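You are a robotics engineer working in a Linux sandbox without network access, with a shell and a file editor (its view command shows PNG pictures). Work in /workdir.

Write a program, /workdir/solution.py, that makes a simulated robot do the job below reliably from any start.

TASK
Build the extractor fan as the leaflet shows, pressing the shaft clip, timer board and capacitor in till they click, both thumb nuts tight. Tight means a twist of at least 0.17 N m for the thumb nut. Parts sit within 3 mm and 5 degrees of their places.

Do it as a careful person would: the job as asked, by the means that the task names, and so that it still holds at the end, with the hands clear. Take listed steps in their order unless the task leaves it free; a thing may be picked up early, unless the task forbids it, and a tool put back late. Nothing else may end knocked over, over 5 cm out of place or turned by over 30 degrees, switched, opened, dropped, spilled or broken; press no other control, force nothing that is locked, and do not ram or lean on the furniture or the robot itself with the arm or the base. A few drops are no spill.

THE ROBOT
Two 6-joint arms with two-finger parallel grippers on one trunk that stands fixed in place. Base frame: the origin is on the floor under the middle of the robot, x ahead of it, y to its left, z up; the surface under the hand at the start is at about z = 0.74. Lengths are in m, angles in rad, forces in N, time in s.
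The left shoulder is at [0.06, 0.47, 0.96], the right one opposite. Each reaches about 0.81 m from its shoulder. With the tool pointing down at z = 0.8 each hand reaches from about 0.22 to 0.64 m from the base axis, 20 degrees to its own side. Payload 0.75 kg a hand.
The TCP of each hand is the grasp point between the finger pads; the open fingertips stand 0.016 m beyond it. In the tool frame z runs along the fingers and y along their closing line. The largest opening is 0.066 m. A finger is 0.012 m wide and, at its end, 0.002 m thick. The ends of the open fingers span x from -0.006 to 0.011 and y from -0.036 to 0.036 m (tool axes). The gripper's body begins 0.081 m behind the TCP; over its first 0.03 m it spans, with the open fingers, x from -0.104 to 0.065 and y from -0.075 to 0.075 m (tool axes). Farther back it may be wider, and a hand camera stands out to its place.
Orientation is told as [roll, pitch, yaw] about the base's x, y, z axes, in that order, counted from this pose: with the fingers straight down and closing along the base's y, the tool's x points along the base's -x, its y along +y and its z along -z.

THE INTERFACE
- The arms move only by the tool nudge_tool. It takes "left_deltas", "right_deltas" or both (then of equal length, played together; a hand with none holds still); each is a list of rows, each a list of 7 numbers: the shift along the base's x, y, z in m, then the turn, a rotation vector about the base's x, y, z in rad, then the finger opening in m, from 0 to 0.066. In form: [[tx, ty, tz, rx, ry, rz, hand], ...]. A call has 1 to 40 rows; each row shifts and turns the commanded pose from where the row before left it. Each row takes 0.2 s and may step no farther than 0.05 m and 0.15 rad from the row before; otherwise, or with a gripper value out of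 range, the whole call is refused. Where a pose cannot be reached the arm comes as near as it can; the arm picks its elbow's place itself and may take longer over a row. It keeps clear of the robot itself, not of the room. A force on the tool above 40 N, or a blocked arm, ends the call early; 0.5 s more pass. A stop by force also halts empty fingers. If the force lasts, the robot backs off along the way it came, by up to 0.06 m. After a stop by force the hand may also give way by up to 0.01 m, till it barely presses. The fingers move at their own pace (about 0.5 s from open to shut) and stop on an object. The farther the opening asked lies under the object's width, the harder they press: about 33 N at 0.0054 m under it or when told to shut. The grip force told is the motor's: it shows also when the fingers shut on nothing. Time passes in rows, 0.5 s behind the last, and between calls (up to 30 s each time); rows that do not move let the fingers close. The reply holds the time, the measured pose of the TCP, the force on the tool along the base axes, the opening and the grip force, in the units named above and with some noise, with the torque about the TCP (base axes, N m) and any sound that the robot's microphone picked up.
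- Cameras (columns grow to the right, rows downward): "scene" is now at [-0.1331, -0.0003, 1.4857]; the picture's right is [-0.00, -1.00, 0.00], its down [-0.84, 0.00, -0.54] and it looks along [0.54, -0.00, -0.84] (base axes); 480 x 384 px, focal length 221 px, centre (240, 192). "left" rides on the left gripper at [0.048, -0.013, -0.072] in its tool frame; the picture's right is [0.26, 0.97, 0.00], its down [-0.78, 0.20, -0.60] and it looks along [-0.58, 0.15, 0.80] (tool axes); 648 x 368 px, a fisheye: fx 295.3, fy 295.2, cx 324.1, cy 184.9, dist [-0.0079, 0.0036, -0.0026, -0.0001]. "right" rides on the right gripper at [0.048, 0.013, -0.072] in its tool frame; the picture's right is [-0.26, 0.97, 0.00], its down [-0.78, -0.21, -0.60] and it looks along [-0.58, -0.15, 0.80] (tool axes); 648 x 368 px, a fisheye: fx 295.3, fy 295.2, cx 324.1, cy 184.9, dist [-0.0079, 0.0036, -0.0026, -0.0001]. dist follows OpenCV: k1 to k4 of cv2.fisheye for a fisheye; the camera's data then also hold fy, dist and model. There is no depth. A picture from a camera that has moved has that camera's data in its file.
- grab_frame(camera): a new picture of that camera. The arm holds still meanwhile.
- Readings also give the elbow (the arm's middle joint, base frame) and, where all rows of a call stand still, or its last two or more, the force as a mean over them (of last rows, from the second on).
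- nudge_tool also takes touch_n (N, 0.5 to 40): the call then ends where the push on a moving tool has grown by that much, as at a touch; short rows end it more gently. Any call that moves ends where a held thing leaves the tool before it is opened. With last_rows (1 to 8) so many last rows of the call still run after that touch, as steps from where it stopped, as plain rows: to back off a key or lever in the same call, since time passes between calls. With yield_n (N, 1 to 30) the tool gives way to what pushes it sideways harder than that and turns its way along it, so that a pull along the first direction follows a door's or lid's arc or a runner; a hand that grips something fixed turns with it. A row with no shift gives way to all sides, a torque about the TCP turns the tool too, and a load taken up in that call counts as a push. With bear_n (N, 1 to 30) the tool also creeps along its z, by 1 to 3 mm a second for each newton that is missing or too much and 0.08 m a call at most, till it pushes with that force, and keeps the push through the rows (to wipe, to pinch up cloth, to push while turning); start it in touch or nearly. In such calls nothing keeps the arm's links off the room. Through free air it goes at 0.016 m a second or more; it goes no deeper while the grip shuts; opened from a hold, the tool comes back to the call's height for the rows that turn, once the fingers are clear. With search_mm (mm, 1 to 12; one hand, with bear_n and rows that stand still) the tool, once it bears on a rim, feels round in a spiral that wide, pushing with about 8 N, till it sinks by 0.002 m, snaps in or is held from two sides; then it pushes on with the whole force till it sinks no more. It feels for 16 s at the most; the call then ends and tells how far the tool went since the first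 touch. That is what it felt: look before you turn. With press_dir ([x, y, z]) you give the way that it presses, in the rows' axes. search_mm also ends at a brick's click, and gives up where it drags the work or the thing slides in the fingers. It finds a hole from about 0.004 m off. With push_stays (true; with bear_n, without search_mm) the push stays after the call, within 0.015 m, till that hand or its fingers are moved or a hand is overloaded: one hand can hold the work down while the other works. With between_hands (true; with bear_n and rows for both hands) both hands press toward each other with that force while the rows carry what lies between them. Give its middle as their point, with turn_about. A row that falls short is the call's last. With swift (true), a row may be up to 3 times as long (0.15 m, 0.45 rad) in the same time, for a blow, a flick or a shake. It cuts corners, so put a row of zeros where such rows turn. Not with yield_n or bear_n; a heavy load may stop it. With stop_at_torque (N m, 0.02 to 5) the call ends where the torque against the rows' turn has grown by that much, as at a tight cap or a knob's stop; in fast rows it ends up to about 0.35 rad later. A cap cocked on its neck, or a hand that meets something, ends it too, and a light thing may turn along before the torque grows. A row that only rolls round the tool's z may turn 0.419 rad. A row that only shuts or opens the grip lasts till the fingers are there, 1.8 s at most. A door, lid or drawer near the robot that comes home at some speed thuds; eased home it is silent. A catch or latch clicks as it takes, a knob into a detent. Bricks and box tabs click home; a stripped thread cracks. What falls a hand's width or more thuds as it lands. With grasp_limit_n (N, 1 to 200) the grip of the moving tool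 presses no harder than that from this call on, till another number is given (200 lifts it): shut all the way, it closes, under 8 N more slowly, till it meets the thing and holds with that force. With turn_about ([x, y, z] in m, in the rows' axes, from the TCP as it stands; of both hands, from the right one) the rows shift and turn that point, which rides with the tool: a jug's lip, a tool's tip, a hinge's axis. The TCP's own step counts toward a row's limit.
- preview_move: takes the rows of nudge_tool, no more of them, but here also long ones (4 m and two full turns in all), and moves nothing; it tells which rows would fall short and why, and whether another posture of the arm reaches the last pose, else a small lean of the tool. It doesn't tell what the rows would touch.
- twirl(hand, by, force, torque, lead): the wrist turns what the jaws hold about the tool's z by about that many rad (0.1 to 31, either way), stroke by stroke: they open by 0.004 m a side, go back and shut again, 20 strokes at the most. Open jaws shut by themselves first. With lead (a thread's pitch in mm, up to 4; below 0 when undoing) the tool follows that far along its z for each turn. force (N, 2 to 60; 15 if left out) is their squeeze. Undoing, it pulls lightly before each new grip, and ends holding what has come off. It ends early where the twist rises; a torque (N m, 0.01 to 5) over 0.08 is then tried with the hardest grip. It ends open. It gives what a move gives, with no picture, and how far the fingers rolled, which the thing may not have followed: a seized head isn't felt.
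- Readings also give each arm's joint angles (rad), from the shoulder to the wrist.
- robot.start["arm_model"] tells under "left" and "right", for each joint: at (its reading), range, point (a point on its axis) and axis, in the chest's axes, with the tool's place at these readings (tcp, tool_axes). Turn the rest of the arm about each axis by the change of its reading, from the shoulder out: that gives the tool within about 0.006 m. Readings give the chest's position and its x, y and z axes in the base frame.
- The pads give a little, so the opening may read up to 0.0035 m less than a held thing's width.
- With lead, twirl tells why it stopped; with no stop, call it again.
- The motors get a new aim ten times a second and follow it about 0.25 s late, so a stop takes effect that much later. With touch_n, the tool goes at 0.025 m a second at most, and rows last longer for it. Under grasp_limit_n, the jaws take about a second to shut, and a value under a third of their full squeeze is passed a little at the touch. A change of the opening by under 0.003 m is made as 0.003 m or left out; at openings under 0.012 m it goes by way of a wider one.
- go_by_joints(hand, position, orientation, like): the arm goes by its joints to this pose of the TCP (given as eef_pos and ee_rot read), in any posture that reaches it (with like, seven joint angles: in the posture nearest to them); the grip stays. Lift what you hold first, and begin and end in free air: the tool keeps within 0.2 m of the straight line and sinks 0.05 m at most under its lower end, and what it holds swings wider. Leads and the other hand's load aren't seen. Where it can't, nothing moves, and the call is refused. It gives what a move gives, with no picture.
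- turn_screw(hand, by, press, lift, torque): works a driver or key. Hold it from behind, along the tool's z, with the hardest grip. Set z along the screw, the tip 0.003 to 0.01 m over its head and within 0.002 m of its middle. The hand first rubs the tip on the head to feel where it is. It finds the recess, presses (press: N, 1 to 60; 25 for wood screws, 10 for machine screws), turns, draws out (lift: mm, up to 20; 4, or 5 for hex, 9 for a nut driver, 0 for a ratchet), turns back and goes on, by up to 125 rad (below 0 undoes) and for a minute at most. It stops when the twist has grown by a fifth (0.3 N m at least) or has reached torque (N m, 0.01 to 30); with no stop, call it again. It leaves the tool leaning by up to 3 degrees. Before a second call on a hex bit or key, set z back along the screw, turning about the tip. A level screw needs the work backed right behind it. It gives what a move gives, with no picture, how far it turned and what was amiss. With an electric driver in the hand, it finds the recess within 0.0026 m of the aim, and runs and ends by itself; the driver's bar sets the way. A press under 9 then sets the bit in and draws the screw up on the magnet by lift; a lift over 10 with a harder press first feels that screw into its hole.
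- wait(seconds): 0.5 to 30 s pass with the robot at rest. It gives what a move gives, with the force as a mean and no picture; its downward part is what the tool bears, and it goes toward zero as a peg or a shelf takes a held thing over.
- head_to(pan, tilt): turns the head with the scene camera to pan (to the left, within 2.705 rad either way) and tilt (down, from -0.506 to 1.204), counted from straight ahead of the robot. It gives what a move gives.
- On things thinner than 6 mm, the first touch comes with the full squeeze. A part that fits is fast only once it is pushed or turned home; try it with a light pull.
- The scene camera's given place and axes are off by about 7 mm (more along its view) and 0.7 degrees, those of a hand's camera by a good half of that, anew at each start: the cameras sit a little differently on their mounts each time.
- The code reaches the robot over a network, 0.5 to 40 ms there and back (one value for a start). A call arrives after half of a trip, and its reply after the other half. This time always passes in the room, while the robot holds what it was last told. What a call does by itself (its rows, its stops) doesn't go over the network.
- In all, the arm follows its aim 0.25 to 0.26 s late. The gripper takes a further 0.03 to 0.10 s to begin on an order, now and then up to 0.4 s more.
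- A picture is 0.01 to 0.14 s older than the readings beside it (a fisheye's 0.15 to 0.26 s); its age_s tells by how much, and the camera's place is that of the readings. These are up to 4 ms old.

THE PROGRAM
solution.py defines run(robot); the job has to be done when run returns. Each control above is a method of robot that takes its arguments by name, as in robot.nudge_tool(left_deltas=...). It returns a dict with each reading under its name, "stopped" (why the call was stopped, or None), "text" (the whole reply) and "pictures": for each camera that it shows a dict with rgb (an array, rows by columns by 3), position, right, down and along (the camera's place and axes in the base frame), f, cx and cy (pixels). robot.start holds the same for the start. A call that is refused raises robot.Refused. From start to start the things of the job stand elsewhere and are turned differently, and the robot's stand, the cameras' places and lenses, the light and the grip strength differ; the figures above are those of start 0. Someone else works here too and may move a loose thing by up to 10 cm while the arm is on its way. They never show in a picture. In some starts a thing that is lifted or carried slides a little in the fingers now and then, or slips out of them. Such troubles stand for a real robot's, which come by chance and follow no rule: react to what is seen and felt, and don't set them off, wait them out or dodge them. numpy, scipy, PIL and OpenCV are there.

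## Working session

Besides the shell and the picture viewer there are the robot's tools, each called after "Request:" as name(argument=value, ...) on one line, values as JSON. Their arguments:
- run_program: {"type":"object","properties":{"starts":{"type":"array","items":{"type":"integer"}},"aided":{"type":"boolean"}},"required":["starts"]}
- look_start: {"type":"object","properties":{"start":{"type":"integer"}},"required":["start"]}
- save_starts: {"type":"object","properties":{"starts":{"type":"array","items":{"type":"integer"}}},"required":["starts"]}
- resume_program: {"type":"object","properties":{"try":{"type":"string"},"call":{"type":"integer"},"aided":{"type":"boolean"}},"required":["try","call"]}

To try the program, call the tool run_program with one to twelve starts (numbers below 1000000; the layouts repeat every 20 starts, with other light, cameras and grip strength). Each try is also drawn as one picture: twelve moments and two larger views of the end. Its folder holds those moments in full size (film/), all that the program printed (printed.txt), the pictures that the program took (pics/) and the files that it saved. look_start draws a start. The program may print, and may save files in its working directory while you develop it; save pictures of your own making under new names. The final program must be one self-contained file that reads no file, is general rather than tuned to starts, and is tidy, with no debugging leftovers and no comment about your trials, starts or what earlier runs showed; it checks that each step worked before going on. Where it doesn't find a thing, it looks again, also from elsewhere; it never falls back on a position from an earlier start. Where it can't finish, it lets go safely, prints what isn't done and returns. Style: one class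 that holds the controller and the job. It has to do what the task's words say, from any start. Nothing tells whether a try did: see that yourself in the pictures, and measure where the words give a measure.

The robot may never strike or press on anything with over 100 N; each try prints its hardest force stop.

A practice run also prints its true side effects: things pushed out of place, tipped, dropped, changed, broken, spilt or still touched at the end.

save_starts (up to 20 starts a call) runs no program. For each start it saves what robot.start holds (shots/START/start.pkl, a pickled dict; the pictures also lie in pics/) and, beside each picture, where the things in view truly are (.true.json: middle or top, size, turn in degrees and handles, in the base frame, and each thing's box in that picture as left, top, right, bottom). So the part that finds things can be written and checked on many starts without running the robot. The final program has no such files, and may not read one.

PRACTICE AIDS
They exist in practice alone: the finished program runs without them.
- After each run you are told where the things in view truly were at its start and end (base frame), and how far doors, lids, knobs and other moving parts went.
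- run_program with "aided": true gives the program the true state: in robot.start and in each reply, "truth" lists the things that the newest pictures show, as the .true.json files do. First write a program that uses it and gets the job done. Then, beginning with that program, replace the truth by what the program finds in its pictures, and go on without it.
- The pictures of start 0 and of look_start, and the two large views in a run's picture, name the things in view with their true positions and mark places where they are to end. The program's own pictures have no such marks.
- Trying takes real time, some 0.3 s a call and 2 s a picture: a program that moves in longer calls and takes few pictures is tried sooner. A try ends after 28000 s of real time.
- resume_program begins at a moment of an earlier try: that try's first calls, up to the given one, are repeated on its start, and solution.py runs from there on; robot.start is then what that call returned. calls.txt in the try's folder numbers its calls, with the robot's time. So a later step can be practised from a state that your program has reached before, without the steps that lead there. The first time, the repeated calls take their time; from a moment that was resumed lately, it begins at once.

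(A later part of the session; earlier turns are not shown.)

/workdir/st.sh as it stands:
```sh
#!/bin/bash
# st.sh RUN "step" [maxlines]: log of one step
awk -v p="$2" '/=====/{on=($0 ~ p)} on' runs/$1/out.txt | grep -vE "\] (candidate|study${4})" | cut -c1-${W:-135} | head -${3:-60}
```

Request:
run_program(starts=[120,123,126,131,127,132,133,134,136,137,138,139], aided=true)

```text
start 120: the program ran to its end; ended at 1748 s after 1020 calls; force stops 0; side effects: none; picture: runs/045_start120/film.png
truly, at the start (base frame, m): fan housing middle [0.628, 0.126, 0.782], turned 81.0 degrees; draught flap middle [0.514, -0.051, 0.781], turned -96.0 degrees; rubber motor mount middle [0.423, 0.221, 0.748], turned -94.0 degrees; fan motor middle [0.38, 0.08, 0.763], turned 76.0 degrees; blue impeller middle [0.449, 0.456, 0.75], turned -55.0 degrees; grey inlet ring middle [0.617, 0.58, 0.747], turned -163.0 degrees; round lint filter middle [0.344, -0.171, 0.747], turned 98.0 degrees; grille cover middle [0.612, -0.231, 0.76], turned -12.0 degrees; red shaft clip middle [0.434, 0.374, 0.746], turned -164.0 degrees; timer board middle [0.555, -0.055, 0.779], turned 174.0 degrees; capacitor middle [0.43, -0.06, 0.752], turned 105.0 degrees; thumb nut middle [0.507, 0.338, 0.747], turned -108.0 degrees; thumb nut middle [0.453, 0.126, 0.747], turned 91.0 degrees; small slotted holder middle [0.536, -0.053, 0.756], turned -96.0 degrees
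truly, at the end (base frame, m): fan housing middle [0.316, 0.048, 0.782], turned -160.0 degrees; grey inlet ring middle [0.333, 0.067, 0.797], turned 127.0 degrees; round lint filter middle [0.333, 0.067, 0.8], turned 74.0 degrees; grille cover middle [0.312, 0.059, 0.806], turned 20.0 degrees; timer board middle [0.239, 0.068, 0.775], turned -160.0 degrees; capacitor middle [0.265, 0.013, 0.771], turned -25.0 degrees; thumb nut middle [0.362, 0.141, 0.819], turned 129.0 degrees; thumb nut middle [0.263, -0.024, 0.819], turned 61.0 degrees
The fan is built.

start 123: the program ran to its end; ended at 1968 s after 1117 calls; force stops 0; side effects: none; picture: runs/045_start123/film.png
truly, at the start (base frame, m): fan housing middle [0.544, 0.019, 0.782], turned 1.0 degrees; draught flap middle [0.443, -0.133, 0.781], turned -110.0 degrees; rubber motor mount middle [0.649, 0.166, 0.748], turned 73.0 degrees; fan motor middle [0.428, 0.225, 0.763], turned -176.0 degrees; blue impeller middle [0.475, 0.511, 0.75], turned 50.0 degrees; grey inlet ring middle [0.708, 0.339, 0.747], turned -125.0 degrees; round lint filter middle [0.271, -0.177, 0.747], turned -128.0 degrees; grille cover middle [0.558, -0.356, 0.76], turned -76.0 degrees; red shaft clip middle [0.312, 0.255, 0.746], turned -174.0 degrees; timer board middle [0.483, -0.147, 0.779], turned 160.0 degrees; capacitor middle [0.312, -0.318, 0.752], turned -105.0 degrees; thumb nut middle [0.49, 0.174, 0.747], turned 31.0 degrees; thumb nut middle [0.546, 0.326, 0.747], turned -94.0 degrees; small slotted holder middle [0.465, -0.14, 0.756], turned -110.0 degrees
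truly, at the end (base frame, m): fan housing middle [0.321, 0.022, 0.782], turned -118.0 degrees; grey inlet ring middle [0.321, 0.047, 0.797], turned -137.0 degrees; round lint filter middle [0.321, 0.047, 0.8], turned -157.0 degrees; grille cover middle [0.311, 0.026, 0.806], turned 62.0 degrees; timer board middle [0.25, -0.015, 0.775], turned -118.0 degrees; capacitor middle [0.306, -0.038, 0.771], turned 32.0 degrees; thumb nut middle [0.293, 0.122, 0.819], turned -9.0 degrees; thumb nut middle [0.328, -0.067, 0.819], turned -147.0 degrees
The fan is built.

start 126: the program ran to its end; ended at 2022 s after 1178 calls; force stops 0; side effects: none; picture: runs/045_start126/film.png
truly, at the start (base frame, m): fan housing middle [0.567, 0.04, 0.782], turned 171.0 degrees; draught flap middle [0.361, -0.107, 0.781], turned -80.0 degrees; rubber motor mount middle [0.411, 0.17, 0.748], turned -71.0 degrees; fan motor middle [0.412, -0.002, 0.763], turned -32.0 degrees; blue impeller middle [0.582, 0.3, 0.75], turned 109.0 degrees; grey inlet ring middle [0.404, 0.286, 0.747], turned -178.0 degrees; round lint filter middle [0.365, -0.203, 0.747], turned 11.0 degrees; grille cover middle [0.678, -0.242, 0.76], turned -91.0 degrees; red shaft clip middle [0.708, 0.18, 0.746], turned -160.0 degrees; timer board middle [0.402, -0.099, 0.779], turned -170.0 degrees; capacitor middle [0.413, -0.285, 0.752], turned -10.0 degrees; thumb nut middle [0.456, 0.426, 0.747], turned -128.0 degrees; thumb nut middle [0.507, -0.131, 0.747], turned 73.0 degrees; small slotted holder middle [0.384, -0.103, 0.756], turned -80.0 degrees
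truly, at the end (base frame, m): fan housing middle [0.303, 0.067, 0.782], turned 89.0 degrees; grey inlet ring middle [0.313, 0.045, 0.797], turned 156.0 degrees; round lint filter middle [0.313, 0.045, 0.8], turned 30.0 degrees; grille cover middle [0.314, 0.066, 0.806], turned -91.0 degrees; thumb nut middle [0.256, 0.143, 0.819], turned 147.0 degrees; thumb nut middle [0.373, -0.01, 0.819], turned 9.0 degrees
The fan is built.

start 131: the program ran to its end; ended at 1798 s after 1072 calls; force stops 0; side effects: none; picture: runs/045_start131/film.png
truly, at the start (base frame, m): fan housing middle [0.517, 0.221, 0.782], turned 15.0 degrees; draught flap middle [0.413, -0.159, 0.781], turned -96.0 degrees; rubber motor mount middle [0.284, -0.043, 0.748], turned -161.0 degrees; fan motor middle [0.335, 0.145, 0.763], turned 83.0 degrees; blue impeller middle [0.32, 0.239, 0.75], turned -100.0 degrees; grey inlet ring middle [0.303, 0.423, 0.747], turned -72.0 degrees; round lint filter middle [0.331, -0.239, 0.747], turned -49.0 degrees; grille cover middle [0.602, -0.212, 0.76], turned -95.0 degrees; red shaft clip middle [0.49, 0.035, 0.746], turned -142.0 degrees; timer board middle [0.454, -0.163, 0.779], turned 174.0 degrees; capacitor middle [0.641, -0.027, 0.752], turned 98.0 degrees; thumb nut middle [0.521, 0.362, 0.747], turned 23.0 degrees; thumb nut middle [0.549, 0.487, 0.747], turned 101.0 degrees; small slotted holder middle [0.436, -0.161, 0.756], turned -96.0 degrees
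truly, at the end (base frame, m): fan housing middle [0.343, -0.015, 0.782], turned -158.0 degrees; grey inlet ring middle [0.36, 0.005, 0.797], turned -111.0 degrees; round lint filter middle [0.36, 0.005, 0.8], turned -27.0 degrees; grille cover middle [0.339, -0.004, 0.806], turned -158.0 degrees; timer board middle [0.266, 0.003, 0.775], turned -158.0 degrees; capacitor middle [0.293, -0.051, 0.771], turned 112.0 degrees; thumb nut middle [0.387, 0.079, 0.819], turned -31.0 degrees; thumb nut middle [0.292, -0.088, 0.819], turned 40.0 degrees
The fan is built.

start 127: the program ran to its end; ended at 1805 s after 1016 calls; force stops 0; side effects: none; picture: runs/045_start127/film.png
truly, at the start (base frame, m): fan housing middle [0.61, 0.189, 0.782], turned -110.0 degrees; draught flap middle [0.462, -0.09, 0.781], turned -70.0 degrees; rubber motor mount middle [0.42, 0.262, 0.748], turned 81.0 degrees; fan motor middle [0.406, 0.34, 0.763], turned -105.0 degrees; blue impeller middle [0.468, 0.553, 0.75], turned -145.0 degrees; grey inlet ring middle [0.656, 0.544, 0.747], turned 96.0 degrees; round lint filter middle [0.553, -0.336, 0.747], turned -32.0 degrees; grille cover middle [0.696, -0.097, 0.76], turned -63.0 degrees; red shaft clip middle [0.423, 0.064, 0.746], turned -35.0 degrees; timer board middle [0.501, -0.076, 0.779], turned -160.0 degrees; capacitor middle [0.539, -0.214, 0.752], turned -1.0 degrees; thumb nut middle [0.592, 0.377, 0.747], turned -145.0 degrees; thumb nut middle [0.481, 0.446, 0.747], turned -125.0 degrees; small slotted holder middle [0.483, -0.082, 0.756], turned -70.0 degrees
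truly, at the end (base frame, m): fan housing middle [0.315, -0.028, 0.782], turned -106.0 degrees; grey inlet ring middle [0.311, -0.003, 0.797], turned 22.0 degrees; round lint filter middle [0.311, -0.002, 0.8], turned 9.0 degrees; grille cover middle [0.305, -0.024, 0.806], turned 74.0 degrees; timer board middle [0.253, -0.078, 0.775], turned -106.0 degrees; capacitor middle [0.313, -0.09, 0.771], turned 43.0 degrees; thumb nut middle [0.268, 0.064, 0.819], turned 140.0 degrees; thumb nut middle [0.341, -0.114, 0.819], turned -153.0 degrees
The fan is built.

start 132: the program ran to its end; ended at 1711 s after 995 calls; force stops 0; side effects: none; picture: runs/045_start132/film.png
truly, at the start (base frame, m): fan housing middle [0.374, 0.075, 0.782], turned 102.0 degrees; draught flap middle [0.365, -0.104, 0.781], turned -87.0 degrees; rubber motor mount middle [0.471, 0.27, 0.748], turned -172.0 degrees; fan motor middle [0.522, 0.168, 0.763], turned -161.0 degrees; blue impeller middle [0.355, 0.378, 0.75], turned 155.0 degrees; grey inlet ring middle [0.578, 0.362, 0.747], turned -7.0 degrees; round lint filter middle [0.338, -0.283, 0.747], turned -129.0 degrees; grille cover middle [0.51, -0.273, 0.76], turned -75.0 degrees; timer board middle [0.406, -0.102, 0.779], turned -177.0 degrees; capacitor middle [0.571, -0.113, 0.752], turned 86.0 degrees; thumb nut middle [0.408, 0.234, 0.747], turned -38.0 degrees; thumb nut middle [0.609, 0.159, 0.747], turned 51.0 degrees; small slotted holder middle [0.388, -0.103, 0.756], turned -87.0 degrees
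truly, at the end (base frame, m): fan housing middle [0.314, 0.047, 0.782], turned -159.0 degrees; grey inlet ring middle [0.331, 0.066, 0.797], turned -47.0 degrees; round lint filter middle [0.331, 0.065, 0.8], turned 175.0 degrees; grille cover middle [0.31, 0.057, 0.806], turned 20.0 degrees; timer board middle [0.237, 0.066, 0.775], turned -159.0 degrees; capacitor middle [0.263, 0.012, 0.771], turned -145.0 degrees; thumb nut middle [0.359, 0.14, 0.819], turned -73.0 degrees; thumb nut middle [0.261, -0.025, 0.819], turned -1.0 degrees
The fan is built.

start 133: the program ran to its end; ended at 1822 s after 1058 calls; force stops 0; side effects: none; picture: runs/045_start133/film.png
truly, at the start (base frame, m): fan housing middle [0.593, 0.096, 0.782], turned -7.0 degrees; draught flap middle [0.344, -0.101, 0.781], turned -82.0 degrees; rubber motor mount middle [0.618, 0.541, 0.748], turned -59.0 degrees; fan motor middle [0.271, 0.271, 0.763], turned 174.0 degrees; blue impeller middle [0.348, 0.18, 0.75], turned -89.0 degrees; grey inlet ring middle [0.606, 0.361, 0.747], turned 68.0 degrees; round lint filter middle [0.399, -0.255, 0.747], turned -125.0 degrees; grille cover middle [0.615, -0.214, 0.76], turned 94.0 degrees; red shaft clip middle [0.475, -0.048, 0.746], turned -25.0 degrees; timer board middle [0.385, -0.095, 0.779], turned -172.0 degrees; capacitor middle [0.335, 0.082, 0.752], turned -154.0 degrees; thumb nut middle [0.555, 0.252, 0.747], turned -101.0 degrees; thumb nut middle [0.491, 0.35, 0.747], turned -21.0 degrees; small slotted holder middle [0.367, -0.098, 0.756], turned -82.0 degrees
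truly, at the end (base frame, m): fan housing middle [0.308, 0.049, 0.782], turned -164.0 degrees; grey inlet ring middle [0.326, 0.066, 0.797], turned 23.0 degrees; round lint filter middle [0.326, 0.065, 0.8], turned -155.0 degrees; grille cover middle [0.305, 0.06, 0.806], turned -164.0 degrees; timer board middle [0.233, 0.075, 0.775], turned -165.0 degrees; capacitor middle [0.254, 0.019, 0.772], turned -38.0 degrees; thumb nut middle [0.249, -0.018, 0.819], turned -157.0 degrees; thumb nut middle [0.361, 0.138, 0.819], turned -65.0 degrees
The fan is built.

start 134: the program ran to its end; ended at 1362 s after 807 calls; force stops 0; side effects: none; picture: runs/045_start134/film.png
truly, at the start (base frame, m): fan housing middle [0.418, 0.341, 0.782], turned 2.0 degrees; draught flap middle [0.55, 0.105, 0.781], turned -64.0 degrees; rubber motor mount middle [0.429, 0.166, 0.748], turned -155.0 degrees; fan motor middle [0.572, 0.331, 0.763], turned -138.0 degrees; blue impeller middle [0.319, 0.558, 0.75], turned 142.0 degrees; grey inlet ring middle [0.616, 0.454, 0.747], turned 144.0 degrees; round lint filter middle [0.389, -0.18, 0.747], turned -83.0 degrees; grille cover middle [0.565, -0.057, 0.76], turned -11.0 degrees; red shaft clip middle [0.565, 0.244, 0.746], turned -108.0 degrees; timer board middle [0.587, 0.123, 0.779], turned -154.0 degrees; capacitor middle [0.439, 0.082, 0.752], turned -126.0 degrees; thumb nut middle [0.481, 0.542, 0.747], turned -146.0 degrees; thumb nut middle [0.628, 0.24, 0.747], turned -106.0 degrees; small slotted holder middle [0.57, 0.115, 0.756], turned -64.0 degrees
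truly, at the end (base frame, m): fan housing middle [0.32, 0.046, 0.782], turned 69.0 degrees; grey inlet ring middle [0.323, 0.021, 0.797], turned 62.0 degrees; round lint filter middle [0.323, 0.02, 0.8], turned -64.0 degrees; grille cover middle [0.33, 0.042, 0.806], turned 69.0 degrees; timer board middle [0.386, 0.09, 0.775], turned 69.0 degrees; capacitor middle [0.328, 0.107, 0.771], turned -36.0 degrees; thumb nut middle [0.302, 0.133, 0.819], turned 26.0 degrees; yellow brush barrel middle [0.378, -0.842, 0.769], turned -90.0 degrees; brush battery middle [0.488, -0.859, 0.77], turned -90.0 degrees; blue brush barrel middle [0.378, -0.897, 0.769], turned -90.0 degrees
Stopped, as the nut 1 is not in its seat. Not done: fitting the nut 1, fitting the nut 2, getting both nuts tight.

start 136: the program ran to its end; ended at 1837 s after 1057 calls; force stops 0; side effects: none; picture: runs/045_start136/film.png
truly, at the start (base frame, m): fan housing middle [0.354, 0.134, 0.782], turned 88.0 degrees; draught flap middle [0.433, -0.056, 0.781], turned -101.0 degrees; rubber motor mount middle [0.323, -0.045, 0.748], turned 155.0 degrees; fan motor middle [0.358, 0.362, 0.763], turned -85.0 degrees; blue impeller middle [0.345, 0.48, 0.75], turned 0.0 degrees; grey inlet ring middle [0.503, 0.365, 0.747], turned -22.0 degrees; round lint filter middle [0.468, -0.245, 0.747], turned 0.0 degrees; grille cover middle [0.609, -0.123, 0.76], turned 88.0 degrees; red shaft clip middle [0.579, 0.485, 0.746], turned 155.0 degrees; timer board middle [0.474, -0.064, 0.779], turned 169.0 degrees; capacitor middle [0.503, 0.101, 0.752], turned 170.0 degrees; thumb nut middle [0.514, 0.248, 0.747], turned 5.0 degrees; thumb nut middle [0.56, 0.156, 0.747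], turned 56.0 degrees; small slotted holder middle [0.456, -0.061, 0.756], turned -101.0 degrees
truly, at the end (base frame, m): fan housing middle [0.322, 0.066, 0.782], turned -103.0 degrees; grey inlet ring middle [0.316, 0.09, 0.797], turned -67.0 degrees; round lint filter middle [0.316, 0.089, 0.8], turned 62.0 degrees; grille cover middle [0.31, 0.069, 0.806], turned 77.0 degrees; timer board middle [0.263, 0.012, 0.775], turned -103.0 degrees; capacitor middle [0.323, 0.004, 0.771], turned -45.0 degrees; thumb nut middle [0.268, 0.155, 0.819], turned -109.0 degrees; thumb nut middle [0.353, -0.018, 0.819], turned 15.0 degrees
The fan is built.

start 137: the program ran to its end; ended at 1642 s after 956 calls; force stops 0; side effects: none; picture: runs/045_start137/film.png
truly, at the start (base frame, m): fan housing middle [0.392, 0.028, 0.782], turned -178.0 degrees; draught flap middle [0.436, -0.19, 0.781], turned -90.0 degrees; rubber motor mount middle [0.639, 0.146, 0.748], turned -142.0 degrees; fan motor middle [0.531, 0.002, 0.763], turned 146.0 degrees; blue impeller middle [0.412, 0.196, 0.75], turned 67.0 degrees; grey inlet ring middle [0.739, 0.34, 0.747], turned -62.0 degrees; round lint filter middle [0.364, -0.426, 0.747], turned 33.0 degrees; grille cover middle [0.627, -0.229, 0.76], turned 112.0 degrees; red shaft clip middle [0.342, 0.362, 0.746], turned 6.0 degrees; timer board middle [0.478, -0.19, 0.779], turned -180.0 degrees; capacitor middle [0.371, -0.289, 0.752], turned 141.0 degrees; thumb nut middle [0.575, 0.233, 0.747], turned 150.0 degrees; thumb nut middle [0.412, 0.393, 0.747], turned 3.0 degrees; small slotted holder middle [0.459, -0.19, 0.756], turned -90.0 degrees
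truly, at the end (base frame, m): fan housing middle [0.388, 0.034, 0.782], turned -178.0 degrees; draught flap middle [0.439, -0.016, 0.775], turned -178.0 degrees; grey inlet ring middle [0.41, 0.046, 0.797], turned 137.0 degrees; round lint filter middle [0.41, 0.046, 0.8], turned -11.0 degrees; grille cover middle [0.388, 0.046, 0.806], turned -177.0 degrees; timer board middle [0.321, 0.077, 0.775], turned -177.0 degrees; capacitor middle [0.329, 0.017, 0.771], turned 42.0 degrees; thumb nut middle [0.315, -0.017, 0.819], turned 107.0 degrees; thumb nut middle [0.46, 0.109, 0.819], turned -33.0 degrees; small slotted holder middle [0.462, -0.19, 0.756], turned -89.0 degrees
The fan is built.

start 138: the program ran to its end; ended at 2127 s after 1262 calls; force stops 0; side effects: none; picture: runs/045_start138/film.png
truly, at the start (base frame, m): fan housing middle [0.527, 0.113, 0.782], turned -90.0 degrees; draught flap middle [0.361, -0.102, 0.781], turned -65.0 degrees; rubber motor mount middle [0.279, 0.444, 0.748], turned -168.0 degrees; fan motor middle [0.576, 0.286, 0.763], turned 44.0 degrees; blue impeller middle [0.479, 0.315, 0.75], turned -141.0 degrees; grey inlet ring middle [0.692, 0.443, 0.747], turned -50.0 degrees; round lint filter middle [0.293, -0.282, 0.747], turned -23.0 degrees; grille cover middle [0.605, -0.231, 0.76], turned -177.0 degrees; red shaft clip middle [0.412, 0.004, 0.746], turned 76.0 degrees; timer board middle [0.398, -0.084, 0.779], turned -155.0 degrees; capacitor middle [0.601, -0.039, 0.752], turned -165.0 degrees; thumb nut middle [0.697, 0.162, 0.747], turned -121.0 degrees; thumb nut middle [0.355, 0.105, 0.747], turned 144.0 degrees; small slotted holder middle [0.381, -0.092, 0.756], turned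 -65.0 degrees
truly, at the end (base frame, m): fan housing middle [0.302, 0.086, 0.782], turned -128.0 degrees; grey inlet ring middle [0.308, 0.11, 0.797], turned -105.0 degrees; round lint filter middle [0.308, 0.11, 0.8], turned -135.0 degrees; grille cover middle [0.293, 0.093, 0.806], turned -128.0 degrees; timer board middle [0.226, 0.062, 0.775], turned -128.0 degrees; capacitor middle [0.277, 0.03, 0.771], turned 124.0 degrees; thumb nut middle [0.294, -0.003, 0.819], turned -16.0 degrees; thumb nut middle [0.293, 0.189, 0.819], turned -25.0 degrees
The fan is built.

start 139: the program ran to its end; ended at 1821 s after 1050 calls; force stops 0; side effects: none; picture: runs/045_start139/film.png
truly, at the start (base frame, m): fan housing middle [0.372, 0.162, 0.782], turned -90.0 degrees; draught flap middle [0.444, -0.008, 0.781], turned -112.0 degrees; rubber motor mount middle [0.512, 0.319, 0.748], turned -121.0 degrees; fan motor middle [0.361, 0.44, 0.763], turned 145.0 degrees; blue impeller middle [0.647, 0.681, 0.75], turned -175.0 degrees; grey inlet ring middle [0.586, 0.484, 0.747], turned -3.0 degrees; round lint filter middle [0.599, -0.28, 0.747], turned 102.0 degrees; grille cover middle [0.696, -0.102, 0.76], turned -84.0 degrees; red shaft clip middle [0.496, 0.135, 0.746], turned -77.0 degrees; timer board middle [0.483, -0.024, 0.779], turned 158.0 degrees; capacitor middle [0.342, -0.109, 0.752], turned 19.0 degrees; thumb nut middle [0.428, 0.313, 0.747], turned -152.0 degrees; small slotted holder middle [0.466, -0.017, 0.756], turned -112.0 degrees
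truly, at the end (base frame, m): fan housing middle [0.321, 0.055, 0.782], turned -106.0 degrees; grey inlet ring middle [0.317, 0.08, 0.797], turned -63.0 degrees; round lint filter middle [0.317, 0.08, 0.8], turned 142.0 degrees; grille cover middle [0.309, 0.058, 0.806], turned -106.0 degrees; timer board middle [0.259, 0.005, 0.775], turned -106.0 degrees; capacitor middle [0.318, -0.006, 0.771], turned 111.0 degrees; thumb nut middle [0.273, 0.147, 0.819], turned 165.0 degrees; thumb nut middle [0.347, -0.03, 0.819], turned -148.0 degrees
The fan is built.
```

```bash
cd /workdir && cp -r src src_045 && python3 sm.py 045 | cut -c1-260
```

```text
## 045_start120
[60] stand [315.  60.] -165.0 ['motor'] 17.77 
[277] motor: LOST motor
[279] motor: found again motor [87.52 22.19 -0.  ]
[295] motor: SLID motor
1020 calls 1748s cpu 154.07
moun:p0,t0,t2 flap:p-1 moto:E-2/-0,p-2 impe:p0 clip:p0* boar:p1* capa:relay,p1* ring:p-0 filt:p0 cove:p0 nut 1:p-0,T0.28@38 nut 2:p-1,T0.3@40
true  | holdy 0.1 -0.4
## 045_start123
[60] stand [315.  30.] -120.0 [] 17.42 
[119] mount: !! nudge_tool stopped in row 7 (left hand): the held thing left the tool; the commanded pose is now the measured one ['stopped in 
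[119] mount: LOST mount
[121] mount: found again mount [ 1.5   6.48 -0.26]
[380] clip: !! nudge_tool stopped in row 8 (left hand): the held thing left the tool; the commanded pose is now the measured one ['stopped in 
[380] clip: LOST clip
[382] clip: found again clip [ -1.15 -10.99   7.38]
[546] board: SLID board
1117 calls 1968s cpu 184.18
moun:relay,relay,p-1,t0 flap:p-0,S4/2,S4/2,S4/2 moto:p-1 impe:p0 clip:relay,relay,relay,p1,t2* boar:p-0* capa:relay,p1* ring:p0 filt:p0 cove:E3/0,p0 nut 1:p-1,T0.34@38 nut 2:p-1,T0.3@38
true  | holdy 0.4 -0.1
## 045_start126
[67] stand [315.  60.] 90.0 ['mount', 'motor'] 23.03 
[163] mount: LOST mount
[165] mount: found again mount [ -1.05 -75.14  -0.11]
[938] nut 2: !! nudge_tool stopped in row 8 (right hand): the held thing left the tool; the commanded pose is now the measured one ['stopped in
[938] nut 2: LOST nut 2
[940] nut 2: found again nut 2 [-5.62 -8.26 11.98]
1178 calls 2022s cpu 181.41
moun:p-1,t-1,t0 flap:p-0 moto:p-1 impe:p0 clip:relay,p1* boar:p0* capa:relay,relay,p-0* ring:p-0 filt:p0 cove:p0 nut 1:p-1,T0.34@38 nut 2:relay,relay,p-0,T0.32@38
true ring 2.1/0 filt 2.0/0 | holdy 0.2 -0.0
## 045_start127
[68] stand [315. -30.] -105.0 [] 17.2 
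[127] mount: !! nudge_tool stopped in row 11 (left hand): the held thing left the tool; the commanded pose is now the measured one ['stopped in
[127] mount: LOST mount
[129] mount: found again mount [22.62 57.17 -0.3 ]
[507] ring: LOST ring
[509] ring: found again ring [-98.73  -6.56  -0.2 ]
[844] nut 2: !! nudge_tool stopped in row 8 (left hand): the held thing left the tool; the commanded pose is now the measured one ['heard: thud
[844] nut 2: LOST nut 2
[846] nut 2: found again nut 2 [13.12 44.3   0.08]
1016 calls 1805s cpu 148.07
moun:p-0,t3 flap:p-0 moto:p-3 impe:p0 clip:p0* boar:p-0* capa:relay,p0* ring:p0 filt:p-0 cove:p0 nut 1:p1,T0.3@40 nut 2:p-1,T0.35@38
true  | holdy 0.2 0.1
## 045_start131
errors {'housing': 14, 'cover': 9, 'board': 11, 'flap': 9, 'ring': 13, 'impeller': 10, 'filter': 9, 'capacitor': 12, 'mount': 9, 'clip': 10, 'nut 1': 18, 'nut 2': 15, 'motor': 9, 'holder': 9}
[68] stand [335.   0.] -165.0 ['mount'] 17.64 
[433] board: SLID board
1072 calls 1798s cpu 157.96
moun:p1,t-3 flap:p-2 moto:p-4 impe:p-1 clip:p-0* boar:E5/1,E2/0,p2* capa:E5/0,E4/-1,relay,E4/1,E2/-0,relay,E3/-0,E3/-0,E4/1,p1* ring:p-0 filt:p0 cove:E5/-0,p0 nut 1:p-0,T0.31@38 nut 2:p1,T0.34@38
true  | holdy 0.5 -0.6
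## 045_start132
[64] stand [315.  60.] -165.0 [] 14.84 
995 calls 1712s cpu 151.96
moun:p1,t-0,t1 flap:p-0 moto:p-1 impe:p0 clip:p1* boar:p-0* capa:relay,p1* ring:p-0 filt:p-0 cove:p0 nut 1:p-0,T0.3@38 nut 2:p0,T0.3@38
true  | holdy 0.2 -0.1
## 045_start133
[68] stand [315.  60.] -165.0 ['impeller', 'capacitor'] 20.41 
1058 calls 1822s cpu 158.6
moun:p-1,t-1 flap:p-1 moto:p-4 impe:p0 clip:p-0* boar:p-0*,S5/2,S4/2 capa:relay,p2* ring:p0 filt:p-0 cove:p-0 nut 1:p-2,T0.29@38 nut 2:p-0,T0.3@39
true impe 1.7/0 | holdy 0.5 0.3
## 045_start134
errors {'housing': 10, 'cover': 9, 'board': 9, 'flap': 9, 'ring': 12, 'impeller': 12, 'filter': 6, 'capacitor': 8, 'mount': 10, 'clip': 11, 'nut 1': 10, 'nut 2': 13, 'motor': 11, 'holder': 10}
[60] stand [315.  30.] 90.0 [] 12.86 
[247] motor: SLID motor
[777] nut 1: slipped 0.0
[790] nut 1: NOT SEATED nut 1 x3
[806] nut 1: FAILED the nut 1 is not in its seat
807 calls 1362s cpu 140.66
moun:p-1,t-1 flap:E-3/-0,p-1 moto:E-3/1,E-3/-1,p-3 impe:p0 clip:p-1* boar:p-1* capa:relay,p1* ring:E3/0,p-0 filt:p-0 cove:p1 nut 1:E3/-0,p-1,T0.1@35
true  | holdy 0.3 -0.1
## 045_start136
[86] stand [315.  60.] -105.0 ['mount'] 13.77 
[304] motor: SLID motor
[643] cover: !! nudge_tool stopped in row 12 (right hand): the held thing left the tool; the commanded pose is now the measured one ['stopped i
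[643] cover: LOST cover x2
[645] cover: found again cover [ 46.58 -45.09   0.78]
[651] cover: found again cover [-0.96  0.78 -0.65]
1057 calls 1837s cpu 179.86
moun:p-0,t1 flap:p-0 moto:p-6 impe:p0 clip:p0* boar:p-0* capa:relay,relay,p-0* ring:p-0 filt:p0 cove:p0 nut 1:p2,T0.36@38 nut 2:p-1,T0.25@40
true  | holdy -0.1 0.3
## 045_start137
[64] stand [394.09  39.51] -177.93 [] 17.21 
[356] board: SLID board
956 calls 1642s cpu 140.06
moun:relay,p-1 flap:p-1 moto:p-1 impe:p0 clip:p1* boar:E2/0,p2* capa:relay,p0* ring:relay,p-0 filt:p-0 cove:p0 nut 1:p-0,T0.35@38 nut 2:p-1,T0.31@38
true  | holdy 0.0 -0.2
## 045_start138
[65] stand [315.  90.] -120.0 ['nut 2'] 24.08 
[373] clip: LOST clip
[375] clip: found again clip [ 49.24 -37.4   -0.05]
[857] nut 1: slipped 0.0
[1009] nut 1: !! nudge_tool stopped in row 4 (right hand): the held thing left the tool; the commanded pose is now the measured one ['stopped in
1262 calls 2127s cpu 166.84
moun:p3,t-1,t-0 flap:p-0 moto:p-3 impe:p0 clip:relay,p1* boar:p-0* capa:relay,relay,p1* ring:p-2 filt:relay,p-0 cove:p0 nut 1:relay,p0,T0.06@13,T0.24@42,T0.27@44 nut 2:p-1,T0.28@41
true  | holdy 0.2 0.1
## 045_start139
[66] stand [315.  60.] -105.0 [] 17.15 
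[406] board: SLID board
[434] capacitor: LOST capacitor
[436] capacitor: found again capacitor [-78.25  -0.87   0.06]
1050 calls 1821s cpu 155.57
moun:p-1,t2 flap:E6/-1,E6/-1,E6/-1,p4,S6/0,S6/0,S4/1 moto:p-4 impe:p0 clip:p-2* boar:E3/-1,p2* capa:relay,relay,relay,p0* ring:p0 filt:p0 cove:relay,E-3/-0,p0 nut 1:p-0,T0.29@38 nut 2:p-2,T0.27@38
true clip 1.7/0 | holdy 0.2 -0.2
```

```bash
cd /workdir && W=190 ./st.sh 045_start134 "fasten nut 1" 120
```

```text
[619 996s] ===== fasten nut 1
[619 996s] route nut 1 left 1 2.93 [264.49 111.18 816.31] True
[622 1006s] spot nut 1 [ 2.72 -0.2   1.65] [-0.03 -0.09  0.  ] found 47 match 0.69
[626 1009s] spot nut 1 [-1.04  0.29  0.7 ] [-0.02 -0.04 -0.  ] found 57 match 0.83
[632 1017s] grip nut 1 22.0 31.3 [ 0.09 -1.36  0.24  0.01  0.    0.01]
[634 1019s] hold nut 1 [-0.6   0.31 -0.72] [-0.    0.29 -0.01] found 50 match 0.93 slid [-0.35  0.26 -1.12] [ 0.01  0.77 -0.01] found 50 match 0.93
[634 1019s] inhand nut 1 below tcp 14.47 tilt 1 0.9 err [0.   0.   2.75] w 22.0
[636 1024s] hold nut 1 [-0.59  0.19 -0.63] [ 0.03  0.39 -0.01] found 36 match 0.66 slid [ 0.11  0.13 -1.79] [ 0.01  1.62 -0.01] found 38 match 0.71
[636 1024s] inhand nut 1 below tcp 11.73 tilt 2 1.17 err [ 0.5   0.4  -0.01] w 22.0
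[636 1024s] spot cover [-1.36  1.24  0.32] [ 0.22  0.05 -0.15] found 111 match 0.68
[644 1032s] hold nut 1 [-0.36  0.15 -0.86] [ 0.02 -0.28 -0.01] found 32 match 0.60 slid [ 0.51  0.06 -2.49] [-0.01  0.38  0.  ] found 36 match 0.68
[644 1032s] inhand nut 1 below tcp 11.75 tilt 2 0.46 err [ 1.34 -0.63  0.17] w 22.0
[644 1032s] spot cover [-0.38  0.3   0.09] [0.11 0.03 0.05] found 104 match 0.77
[649 1039s] lower [-0.37  0.54  7.37] [-0.28, -0.26, 1.0]
[650 1040s] lower [ 0.2  -0.05  2.53] [0.5, -1.49, 1.0]
[651 1042s] lower [0.52 0.25 1.23] [-1.64, 3.4, 11.03]
[651 1042s] inserted nut 1 [0. 0. 0.] -0.77
[652 1043s] bear 3 [ 0.22  0.35 -0.85] [2.09, -2.44, 0.44]
[653 1045s] bear 3 [ 0.22  0.25 -0.85] [0.13, 0.55, 1.31]
[654 1046s] pressed nut 1 -0.85 False
[658 1050s] spot cover [ 0.49  0.16 -0.97] [ 0.17 -0.28 -0.03] found 269 match 0.82
[658 1050s] spot nut 1 [-0.16 -0.96  0.39] [ 0.07 -0.01 -0.  ] found 32 match 0.47
[658 1050s] seated nut 1 [-0.58  0.09 -0.49] 0.18
[661 1060s] spot cover [0.14 0.21 0.19] [-0.02 -0.1   0.02] found 186 match 0.73
[670 1070s] brace right 0.07 0.4 4.0 [-0.58 -0.23 -1.2 ]
[673 1076s] spot cover [ 0.02  0.04 -0.94] [ 0.07 -0.17 -0.14] found 282 match 0.81
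[687 1097s] turn nut 1 1.1 1.1 0.06 22.0 [-1.22  0.35 -0.09] [1.08, 0.3, 9.37]
[688 1100s] turn nut 1 2.2 0.0 0.06 22.0 [-0.55  1.54 -0.33] [0.69, 0.26, 9.61]
[689 1102s] turn nut 1 3.3 -1.1 0.04 22.0 [ 0.38  0.63 -0.56] [0.73, -0.08, 8.78]
[690 1104s] turn nut 1 4.4 -2.2 0.06 22.0 [ 0.38 -0.25 -0.26] [1.19, 1.52, 7.11]
[698 1122s] turn nut 1 5.5 1.1 0.06 21.7 [0.46 0.35 0.04] [0.12, 0.27, 8.44]
[699 1124s] turn nut 1 6.6 0.0 0.05 21.7 [ 0.26  0.14 -0.  ] [0.35, 1.37, 7.04]
[700 1127s] turn nut 1 7.7 -1.1 0.03 21.7 [-0.05  0.13 -0.15] [0.35, 1.32, 7.57]
[701 1129s] turn nut 1 8.8 -2.2 0.07 21.7 [ 0.49  0.75 -0.28] [1.36, 2.1, 6.5]
[709 1146s] turn nut 1 9.9 1.1 0.05 21.7 [-0.43  0.45 -0.28] [0.04, 1.4, 8.86]
[710 1148s] turn nut 1 11.0 0.0 0.08 21.7 [-0.18  0.44  0.78] [0.61, 0.18, 9.31]
[711 1151s] turn nut 1 12.1 -1.1 0.01 21.7 [0.2  0.74 0.37] [0.8, 0.12, 9.19]
[712 1154s] turn nut 1 13.2 -2.2 0.03 21.7 [ 0.2   0.94 -0.41] [0.81, 1.67, 6.77]
[720 1171s] turn nut 1 14.3 1.1 0.06 21.7 [-0.47  0.63 -0.87] [0.45, 0.71, 9.14]
[721 1173s] turn nut 1 15.4 0.0 0.04 21.7 [-0.49  0.73 -0.88] [0.35, 0.75, 8.95]
[722 1176s] turn nut 1 16.5 -1.1 0.07 21.7 [ 0.06  1.02 -0.8 ] [1.0, 1.21, 8.51]
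[723 1178s] turn nut 1 17.6 -2.2 0.1 21.7 [ 0.78  1.32 -0.88] [1.1, 0.39, 8.93]
[731 1196s] turn nut 1 18.7 1.1 0.04 22.0 [ 0.47  1.34 -0.12] [0.64, -0.27, 8.82]
[732 1198s] turn nut 1 19.8 0.0 0.07 22.0 [ 0.66  1.73 -0.15] [0.24, 0.57, 9.69]
[733 1201s] turn nut 1 20.9 -1.1 0.04 22.0 [-0.3   1.33 -0.16] [0.48, 0.48, 8.68]
[734 1203s] turn nut 1 22.0 -2.2 0.03 22.0 [ 0.17  1.03 -0.35] [0.83, 1.22, 6.57]
[739 1217s] turn nut 1 23.1 1.1 0.04 22.0 [ 0.18  1.15 -0.8 ] [0.44, 0.95, 8.22]
[740 1220s] turn nut 1 24.2 0.0 0.04 22.0 [-0.47  0.34  0.17] [0.85, 0.35, 7.75]
[741 1222s] turn nut 1 25.3 -1.1 0.07 22.0 [0.48 1.13 0.23] [-0.17, 0.49, 8.32]
[742 1225s] turn nut 1 26.4 -2.2 0.06 22.0 [0.96 1.62 0.21] [1.03, 0.36, 9.32]
[750 1242s] turn nut 1 27.5 1.1 0.03 22.0 [0.01 1.54 0.46] [0.07, 1.01, 9.11]
[751 1244s] turn nut 1 28.6 0.0 0.04 22.0 [0.49 1.93 0.11] [0.41, -0.6, 8.51]
[752 1247s] turn nut 1 29.7 -1.1 0.04 22.0 [ 0.67  1.52 -0.09] [0.51, -0.38, 9.92]
[753 1250s] turn nut 1 30.8 -2.2 0.04 22.0 [ 0.68  1.14 -0.1 ] [0.28, -0.08, 9.21]
[761 1267s] turn nut 1 31.9 1.1 0.04 22.0 [ 0.27  1.04 -0.62] [0.48, 0.32, 7.7]
[762 1269s] turn nut 1 33.0 0.0 0.08 22.0 [ 0.01  1.04 -0.73] [0.31, 1.74, 7.21]
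[763 1271s] turn nut 1 33.3 -0.3 0.05 22.0 [ 0.01  0.84 -0.32] [0.3, 0.23, 9.9]
[764 1272s] turn nut 1 33.6 -0.6 0.08 22.0 [0.08 0.73 0.44] [0.28, -0.51, 8.25]
[765 1274s] turn nut 1 33.9 -0.9 0.05 22.0 [0.28 0.93 0.34] [0.4, -0.16, 8.41]
[766 1275s] turn nut 1 34.2 -1.2 0.02 22.0 [ 0.38  1.03 -0.06] [0.03, 0.87, 7.12]
[767 1277s] turn nut 1 34.5 -1.5 0.07 22.0 [ 0.78  1.43 -0.36] [-0.09, 0.76, 7.45]
[768 1278s] turn nut 1 34.8 -1.8 0.03 22.0 [ 0.79  1.53 -0.65] [0.53, 1.58, 5.71]
[769 1280s] turn nut 1 35.1 -2.1 0.05 22.0 [ 0.67  1.53 -0.66] [0.55, 0.42, 7.4]
[770 1281s] turn nut 1 35.2 -2.2 0.02 22.0 [ 0.68  1.43 -0.65] [0.56, 0.5, 8.06]
[777 1296s] slipped 0.0
[781 1302s] tightened nut 1 [0.07 0.03 0.05 0.02] 0.1
[783 1304s] spot cover [0.62 2.41 0.28] [ 0.02 -0.02 -0.86] found 14 match 0.09
[783 1304s] spot nut 1 [-0.03  0.04  0.  ] [-0.01 -0.01 -0.  ] found 0 match 0.00
[786 1314s] spot cover [0.04 0.51 0.02] [-0.03 -0.04 -1.58] found 47 match 0.13
[786 1314s] spot nut 1 [-0.4   0.01 -0.04] [-0.   -0.04 -0.  ] found 2 match 0.03
[788 1318s] spot cover [-0.21  0.98  0.01] [-0.01 -0.02 -0.11] found 25 match 0.09
[788 1318s] spot nut 1 [ 0.03 -0.38 -0.  ] [ 0.05 -0.    0.  ] found 3 match 0.04
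[790 1324s] spot cover [-0.04  3.38  0.21] [-0.02  0.   -2.26] found 26 match 0.08
[790 1324s] spot nut 1 [-0.04 -0.    0.  ] [ 0.   -0.01 -0.  ] found 0 match 0.00
[790 1324s] NOT SEATED nut 1
[792 1326s] spot cover [ 0.28  4.99 -0.33] [-0.01  0.   -2.44] found 25 match 0.08
[792 1326s] spot nut 1 [-0.11 -0.05  0.01] [ 0.01 -0.02 -0.  ] found 0 match 0.00
[794 1330s] spot cover [0.21 1.13 0.2 ] [-0.04 -0.03 -1.63] found 49 match 0.14
[794 1330s] spot nut 1 [-0.38 -0.19 -0.02] [ 0.02 -0.04 -0.  ] found 2 match 0.03
[796 1333s] spot cover [-0.07  0.73 -0.1 ] [ 0.01 -0.01  0.07] found 24 match 0.09
[796 1333s] spot nut 1 [0.33 0.26 0.05] [-0.05  0.05 -0.  ] found 1 match 0.01
[798 1340s] spot cover [-1.14 -1.45  0.32] [ 0.01 -0.02 -1.4 ] found 32 match 0.10
[798 1340s] spot nut 1 [-0.    0.01 -0.  ] [-0. -0. -0.] found 0 match 0.00
[798 1340s] NOT SEATED nut 1
[800 1341s] spot cover [-1.57 -1.71  0.33] [ 0.01  0.   -1.73] found 30 match 0.10
[800 1341s] spot nut 1 [-0. -0.  0.] [ 0. -0.  0.] found 0 match 0.00
[802 1345s] spot cover [-0.03  1.18  0.2 ] [-0.03 -0.01 -1.54] found 45 match 0.12
[802 1345s] spot nut 1 [-0.01 -0.48  0.05] [0.08 0.   0.  ] found 1 match 0.02
[804 1349s] spot cover [-0.02  2.97 -0.11] [ 0.01 -0.03 -1.1 ] found 25 match 0.09
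[804 1349s] spot nut 1 [0.36 0.32 0.06] [-0.06  0.06 -0.  ] found 3 match 0.04
[806 1355s] spot cover [-0.22  4.7  -0.23] [-0.   -0.01 -1.94] found 25 match 0.07
[806 1355s] spot nut 1 [-0.16 -0.09  0.02] [ 0.02 -0.03 -0.  ] found 0 match 0.00
[806 1355s] NOT SEATED nut 1
[806 1355s] FAILED the nut 1 is not in its seat
[807 1362s] cpu 140.66
```

```bash
cd /workdir && sed -n 768,784p runs/045_start134/calls.txt | cut -c1-330; ls runs/045_start134/film; W=190 ./st.sh 045_start138 "fasten nut 1" 200 | grep -v "turn nut\|lower\|inhand" | sed -n 20,90p
```

```text
768 1278.3 s nudge_tool
769 1279.9 s nudge_tool
770 1281.0 s nudge_tool
771 1282.3 s nudge_tool
772 1289.8 s nudge_tool
773 1290.9 s nudge_tool
774 1292.0 s nudge_tool
775 1293.1 s nudge_tool
776 1294.2 s nudge_tool
777 1295.5 s nudge_tool
778 1296.8 s nudge_tool
779 1298.8 s nudge_tool
780 1300.1 s nudge_tool
781 1302.0 s nudge_tool
782 1303.5 s nudge_tool
783 1303.5 s grab_frame
784 1308.5 s nudge_tool
00_0s.png
01_40s.png
02_95s.png
03_182s.png
04_268s.png
05_335s.png
06_474s.png
07_586s.png
08_809s.png
09_1104s.png
10_1226s.png
11_1362s.png
[796 1271s] pressed nut 1 0.22 False
[800 1276s] spot cover [-0.82  1.32 -0.13] [-0.05  0.13 -0.05] found 135 match 0.82
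[800 1276s] spot nut 1 [ 0.66 -1.42  0.53] [-0.04 -0.05  0.  ] found 34 match 0.51
[800 1276s] seated nut 1 [ 0.99 -0.17  0.85] 0.15
[802 1281s] spot cover [ 0.01 -0.59 -0.73] [ 0.51 -0.23 -0.1 ] found 277 match 0.80
[808 1288s] brace left 0.25 0.39 4.0 [-0.15  0.52 -0.25]
[811 1295s] spot cover [-0.13  0.36  1.57] [-0.08  0.06  0.2 ] found 283 match 0.83
[857 1388s] slipped 0.0
[861 1394s] tightened nut 1 [0.01 0.01 0.01 0.03] 0.06
[863 1396s] spot cover [-1.86 -3.16 -0.95] [ 0.03 -0.35 -5.43] found 206 match 0.64
[863 1396s] spot nut 1 [ 0.48 -0.77 -0.03] [0.1 0.1 0. ] found 6 match 0.09
[866 1409s] spot cover [-1.32 -1.08  0.9 ] [ 0.06 -0.25 -0.  ] found 166 match 0.55
[866 1409s] spot nut 1 [-0.38  0.4  -0.01] [-0.07 -0.03 -0.  ] found 2 match 0.03
[868 1412s] spot cover [-6.49  4.3   0.46] [-0.16 -0.53 -0.14] found 291 match 0.81
[868 1412s] spot nut 1 [-0.02 -1.24 -0.53] [ 0.02 -0.23 -0.  ] found 50 match 0.74
[868 1412s] seated nut 1 [ 1.05  0.66 -0.53] 0.23
[871 1424s] spot cover [-0.7   0.55 -1.47] [ 0.29 -0.04 -0.22] found 268 match 0.81
[877 1431s] brace left 0.24 0.38 4.0 [ 0.18 -0.15  0.39]
[880 1438s] spot cover [-0.33  0.45  0.93] [-0.21  0.89  0.22] found 275 match 0.80
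[1009 1669s]   !! nudge_tool stopped in row 4 (right hand): the held thing left the tool; the commanded pose is now the measured one ['stopped in row 4 (right hand): the held thing left the 
[1015 1679s] tightened nut 1 [ 0.13 -0.07 -0.1   0.03] 0.24
[1017 1680s] spot cover [-5.92  0.11 -0.59] [-0.06  0.32 -4.58] found 227 match 0.75
[1017 1680s] spot nut 1 [-0.86 -2.03  0.17] [-0.1  -0.14 -0.  ] found 42 match 0.61
[1017 1680s] seated nut 1 [2.14 0.55 0.18] 0.17
[1021 1691s] spot cover [-0.24 -0.85 -0.23] [ 0.2  -0.14 -0.24] found 273 match 0.79
[1026 1697s] brace left 0.24 0.39 4.0 [ 0.46  0.17 -0.07]
[1029 1704s] spot cover [-0.15  0.3   0.86] [-0.11  0.16  0.46] found 281 match 0.81
[1065 1755s] tightened nut 1 [0.21 0.15 0.27 0.09] 0.27
[1065 1755s] TRUE nut 1 [74.44 60.78 79.  ] 112 0 H (array([302.,  83., 782.]), -128.0)
[1065 1755s] TRUE nut 1 [-150.83    1.52    7.  ] 271 0 H (array([302.,  83., 782.]), -128.0)
```

```bash
cd /workdir && sed -n 750,762p runs/045_start134/calls.txt | tr '\n' ';'; echo; sed -n 845,861p runs/045_start138/calls.txt | tr '\n' ';'; echo; grep -n "turn nut 1" runs/045_start138/out.txt | cut -c1-150 | awk 'NR<=14 || (NR>40 && NR<120)'; python3 dv.py 045_start134 "(673,783,786,788)" 0.75 2
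```

```text
750 1241.9 s nudge_tool;751 1244.5 s nudge_tool;752 1247.0 s nudge_tool;753 1249.5 s nudge_tool;754 1250.8 s nudge_tool;755 1258.3 s nudge_tool;756 1259.4 s nudge_tool;757 1260.5 s nudge_tool;758 1261.6 s nudge_tool;759 1262.8 s nudge_tool;760 1264.1 s nudge_tool;761 1266.8 s nudge_tool;762 1269.3 s nudge_tool;
845 1361.0 s nudge_tool;846 1362.3 s nudge_tool;847 1364.8 s nudge_tool;848 1367.4 s nudge_tool;849 1369.9 s nudge_tool;850 1372.4 s nudge_tool;851 1374.4 s nudge_tool;852 1381.9 s nudge_tool;853 1383.1 s nudge_tool;854 1384.2 s nudge_tool;855 1385.3 s nudge_tool;856 1386.5 s nudge_tool;857 1387.8 s nudge_tool;858 1388.9 s nudge_tool;859 1390.8 s nudge_tool;860 1392.2 s nudge_tool;861 1394.1 s nudge_tool;
530:[827 1317s] turn nut 1 1.1 1.1 -0.01 22.3 [-0.64 -1.5  -0.65] [-0.33, 0.06, 7.59]
531:[828 1320s] turn nut 1 2.2 0.0 0.02 22.1 [-0.92 -1.3  -0.72] [0.11, 0.27, 10.17]
532:[829 1322s] turn nut 1 3.3 -1.1 0.02 22.1 [-1.75 -0.01 -1.1 ] [-0.37, 0.14, 9.92]
533:[830 1325s] turn nut 1 4.4 -2.2 0.06 22.2 [-1.65  0.8  -1.19] [0.44, -1.09, 8.58]
534:[836 1340s] turn nut 1 5.5 1.1 0.05 22.1 [-0.13  0.2   0.1 ] [-0.11, -0.08, 9.68]
535:[837 1342s] turn nut 1 6.6 0.0 0.04 22.1 [-0.22  0.1  -0.09] [-0.35, 0.25, 9.28]
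536:[838 1345s] turn nut 1 7.7 -1.1 0.06 22.1 [-0.45  0.1  -0.1 ] [0.3, 0.68, 8.33]
537:[839 1347s] turn nut 1 8.8 -2.2 0.05 22.1 [-0.35  0.   -0.31] [0.23, 0.05, 8.36]
538:[847 1365s] turn nut 1 9.9 1.1 0.01 22.0 [-0.03  0.2   0.62] [-0.9, 0.57, 7.25]
539:[848 1367s] turn nut 1 11.0 0.0 0.01 22.0 [-0.03  0.2   0.52] [-0.16, 0.4, 9.61]
540:[849 1370s] turn nut 1 12.1 -1.1 0.01 22.0 [-0.04  0.2   0.31] [0.49, 0.36, 7.41]
541:[850 1372s] turn nut 1 13.2 -2.2 0.03 22.0 [-0.14  0.2   0.1 ] [-0.42, 0.41, 8.31]
554:[895 1459s] turn nut 1 14.3 1.1 0.05 22.9 [ 0.41 -0.68  0.73] [-1.6, 1.07, 10.69]
555:[896 1462s] turn nut 1 15.4 0.0 0.03 22.9 [ 0.34 -0.58  0.55] [-0.8, 1.77, 10.24]
582:[952 1585s] turn nut 1 36.1 1.3 0.02 22.9 [ 0.12 -0.48 -0.46] [0.13, 0.67, 9.93]
583:[953 1586s] turn nut 1 36.4 1.0 0.02 22.9 [ 0.22 -0.48 -0.55] [-0.67, 1.46, 10.84]
584:[954 1588s] turn nut 1 36.7 0.7 0.04 22.9 [ 0.32 -0.48 -0.55] [-0.33, 0.77, 10.1]
585:[955 1590s] turn nut 1 37.0 0.4 0.0 22.9 [ 0.32 -0.48 -0.55] [-0.75, 2.26, 10.5]
586:[956 1591s] turn nut 1 37.3 0.1 0.01 22.9 [ 0.81 -0.58 -0.45] [-0.26, 1.68, 9.68]
587:[957 1593s] turn nut 1 37.6 -0.2 0.03 22.9 [ 0.92 -0.58 -0.45] [-0.21, 1.42, 11.8]
588:[958 1594s] turn nut 1 37.9 -0.5 0.03 22.9 [ 1.01 -0.58 -0.55] [-0.73, 1.93, 10.78]
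589:[959 1596s] turn nut 1 38.2 -0.8 -0.01 22.9 [ 1.2  -0.58 -0.55] [-0.18, 1.31, 11.64]
590:[960 1597s] turn nut 1 38.5 -1.1 0.03 22.9 [ 1.19 -0.57 -0.57] [-0.17, 1.02, 10.52]
591:[961 1599s] turn nut 1 38.8 -1.4 0.02 22.9 [ 1.2  -0.68 -0.66] [-0.44, 1.47, 10.16]
592:[962 1600s] turn nut 1 39.1 -1.7 0.04 22.9 [ 1.2  -0.78 -0.57] [0.03, 0.75, 9.08]
593:[963 1602s] turn nut 1 39.4 -2.0 0.11 22.9 [ 0.49 -0.97 -0.6 ] [-0.83, 0.62, 7.32]
594:[964 1603s] turn nut 1 39.6 -2.2 0.08 22.0 [ 0.39 -0.48 -0.68] [-0.32, 0.95, 8.81]
595:[969 1616s] turn nut 1 39.9 1.9 0.24 22.1 [ 1.2  -0.67 -0.18] [0.07, 1.18, 9.61]
596:[970 1617s] turn nut 1 40.05 1.75 0.2 22.5 [ 2.32 -1.47 -0.08] [-0.45, 1.63, 10.11]
597:[971 1618s] turn nut 1 40.2 1.6 0.07 21.8 [ 3.94 -2.67  0.02] [-0.84, 2.13, 10.77]
598:[979 1630s] turn nut 1 40.35 2.05 0.14 22.0 [ 2.71 -0.87  0.53] [-0.61, 1.29, 8.3]
599:[980 1631s] turn nut 1 40.5 1.9 0.18 21.9 [ 2.21 -0.97  0.43] [-0.04, 1.69, 9.67]
600:[981 1632s] turn nut 1 40.65 1.75 0.09 21.6 [ 3.44 -1.77  0.52] [-0.75, 1.95, 9.42]
601:[989 1642s] turn nut 1 40.8 2.05 0.12 21.9 [ 1.93 -0.97  0.44] [-0.68, 1.88, 8.17]
602:[990 1644s] turn nut 1 40.95 1.9 0.2 21.9 [ 2.22 -1.27  0.53] [-0.52, 1.59, 9.74]
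603:[991 1645s] turn nut 1 41.1 1.75 0.14 21.4 [ 2.84 -1.97  0.3 ] [-0.63, 2.02, 10.2]
604:[992 1646s] turn nut 1 41.25 1.6 0.05 20.0 [ 3.96 -3.77  0.4 ] [-1.03, 2.66, 10.53]
605:[998 1654s] turn nut 1 41.4 2.05 0.13 21.8 [ 0.42 -0.97 -0.38] [-1.23, 0.95, 7.53]
606:[999 1656s] turn nut 1 41.55 1.9 -0.07 21.5 [ 1.52 -1.67 -0.3 ] [-0.54, 2.03, 9.63]
607:[1000 1657s] turn nut 1 41.7 1.75 -0.1 20.0 [ 2.93 -2.87 -0.22] [-0.56, 3.34, 10.48]
608:[1001 1658s] turn nut 1 41.85 1.6 0.03 18.7 [ 4.26 -4.47 -0.43] [-1.16, 3.13, 10.49]
617:[1045 1725s] turn nut 1 42.0 2.05 -0.05 22.4 [ 1.73 -0.49  0.4 ] [-0.42, 1.77, 11.35]
618:[1046 1727s] turn nut 1 42.15 1.9 0.13 22.0 [ 1.75 -0.99  0.49] [0.17, 1.46, 8.59]
619:[1047 1728s] turn nut 1 42.3 1.75 0.13 21.9 [ 1.85 -1.49  0.39] [0.83, 1.29, 9.55]
620:[1048 1729s] turn nut 1 42.45 1.6 0.1 21.9 [ 1.85 -1.89  0.37] [0.76, 1.81, 10.76]
621:[1049 1731s] turn nut 1 42.6 1.45 0.25 22.0 [ 1.85 -1.98  0.06] [0.68, 2.39, 11.53]
622:[1050 1732s] turn nut 1 42.75 1.3 0.18 21.7 [ 3.16 -2.88  0.05] [0.02, 3.31, 12.22]
623:[1057 1742s] turn nut 1 42.9 2.05 0.16 21.9 [-0.79 -0.39 -0.54] [0.96, 1.05, 8.55]
624:[1058 1744s] turn nut 1 43.05 1.9 0.21 22.1 [ 0.14 -0.29 -0.41] [1.0, 1.79, 10.09]
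625:[1059 1745s] turn nut 1 43.2 1.75 0.15 22.2 [ 0.02 -0.59 -0.33] [0.75, 0.43, 10.22]
626:[1060 1746s] turn nut 1 43.35 1.6 0.27 22.4 [ 0.33 -1.09 -0.33] [1.15, 1.48, 9.66]
627:[1061 1748s] turn nut 1 43.5 1.45 0.09 22.2 [ 1.96 -2.19 -0.65] [0.74, 2.59, 11.4]
```

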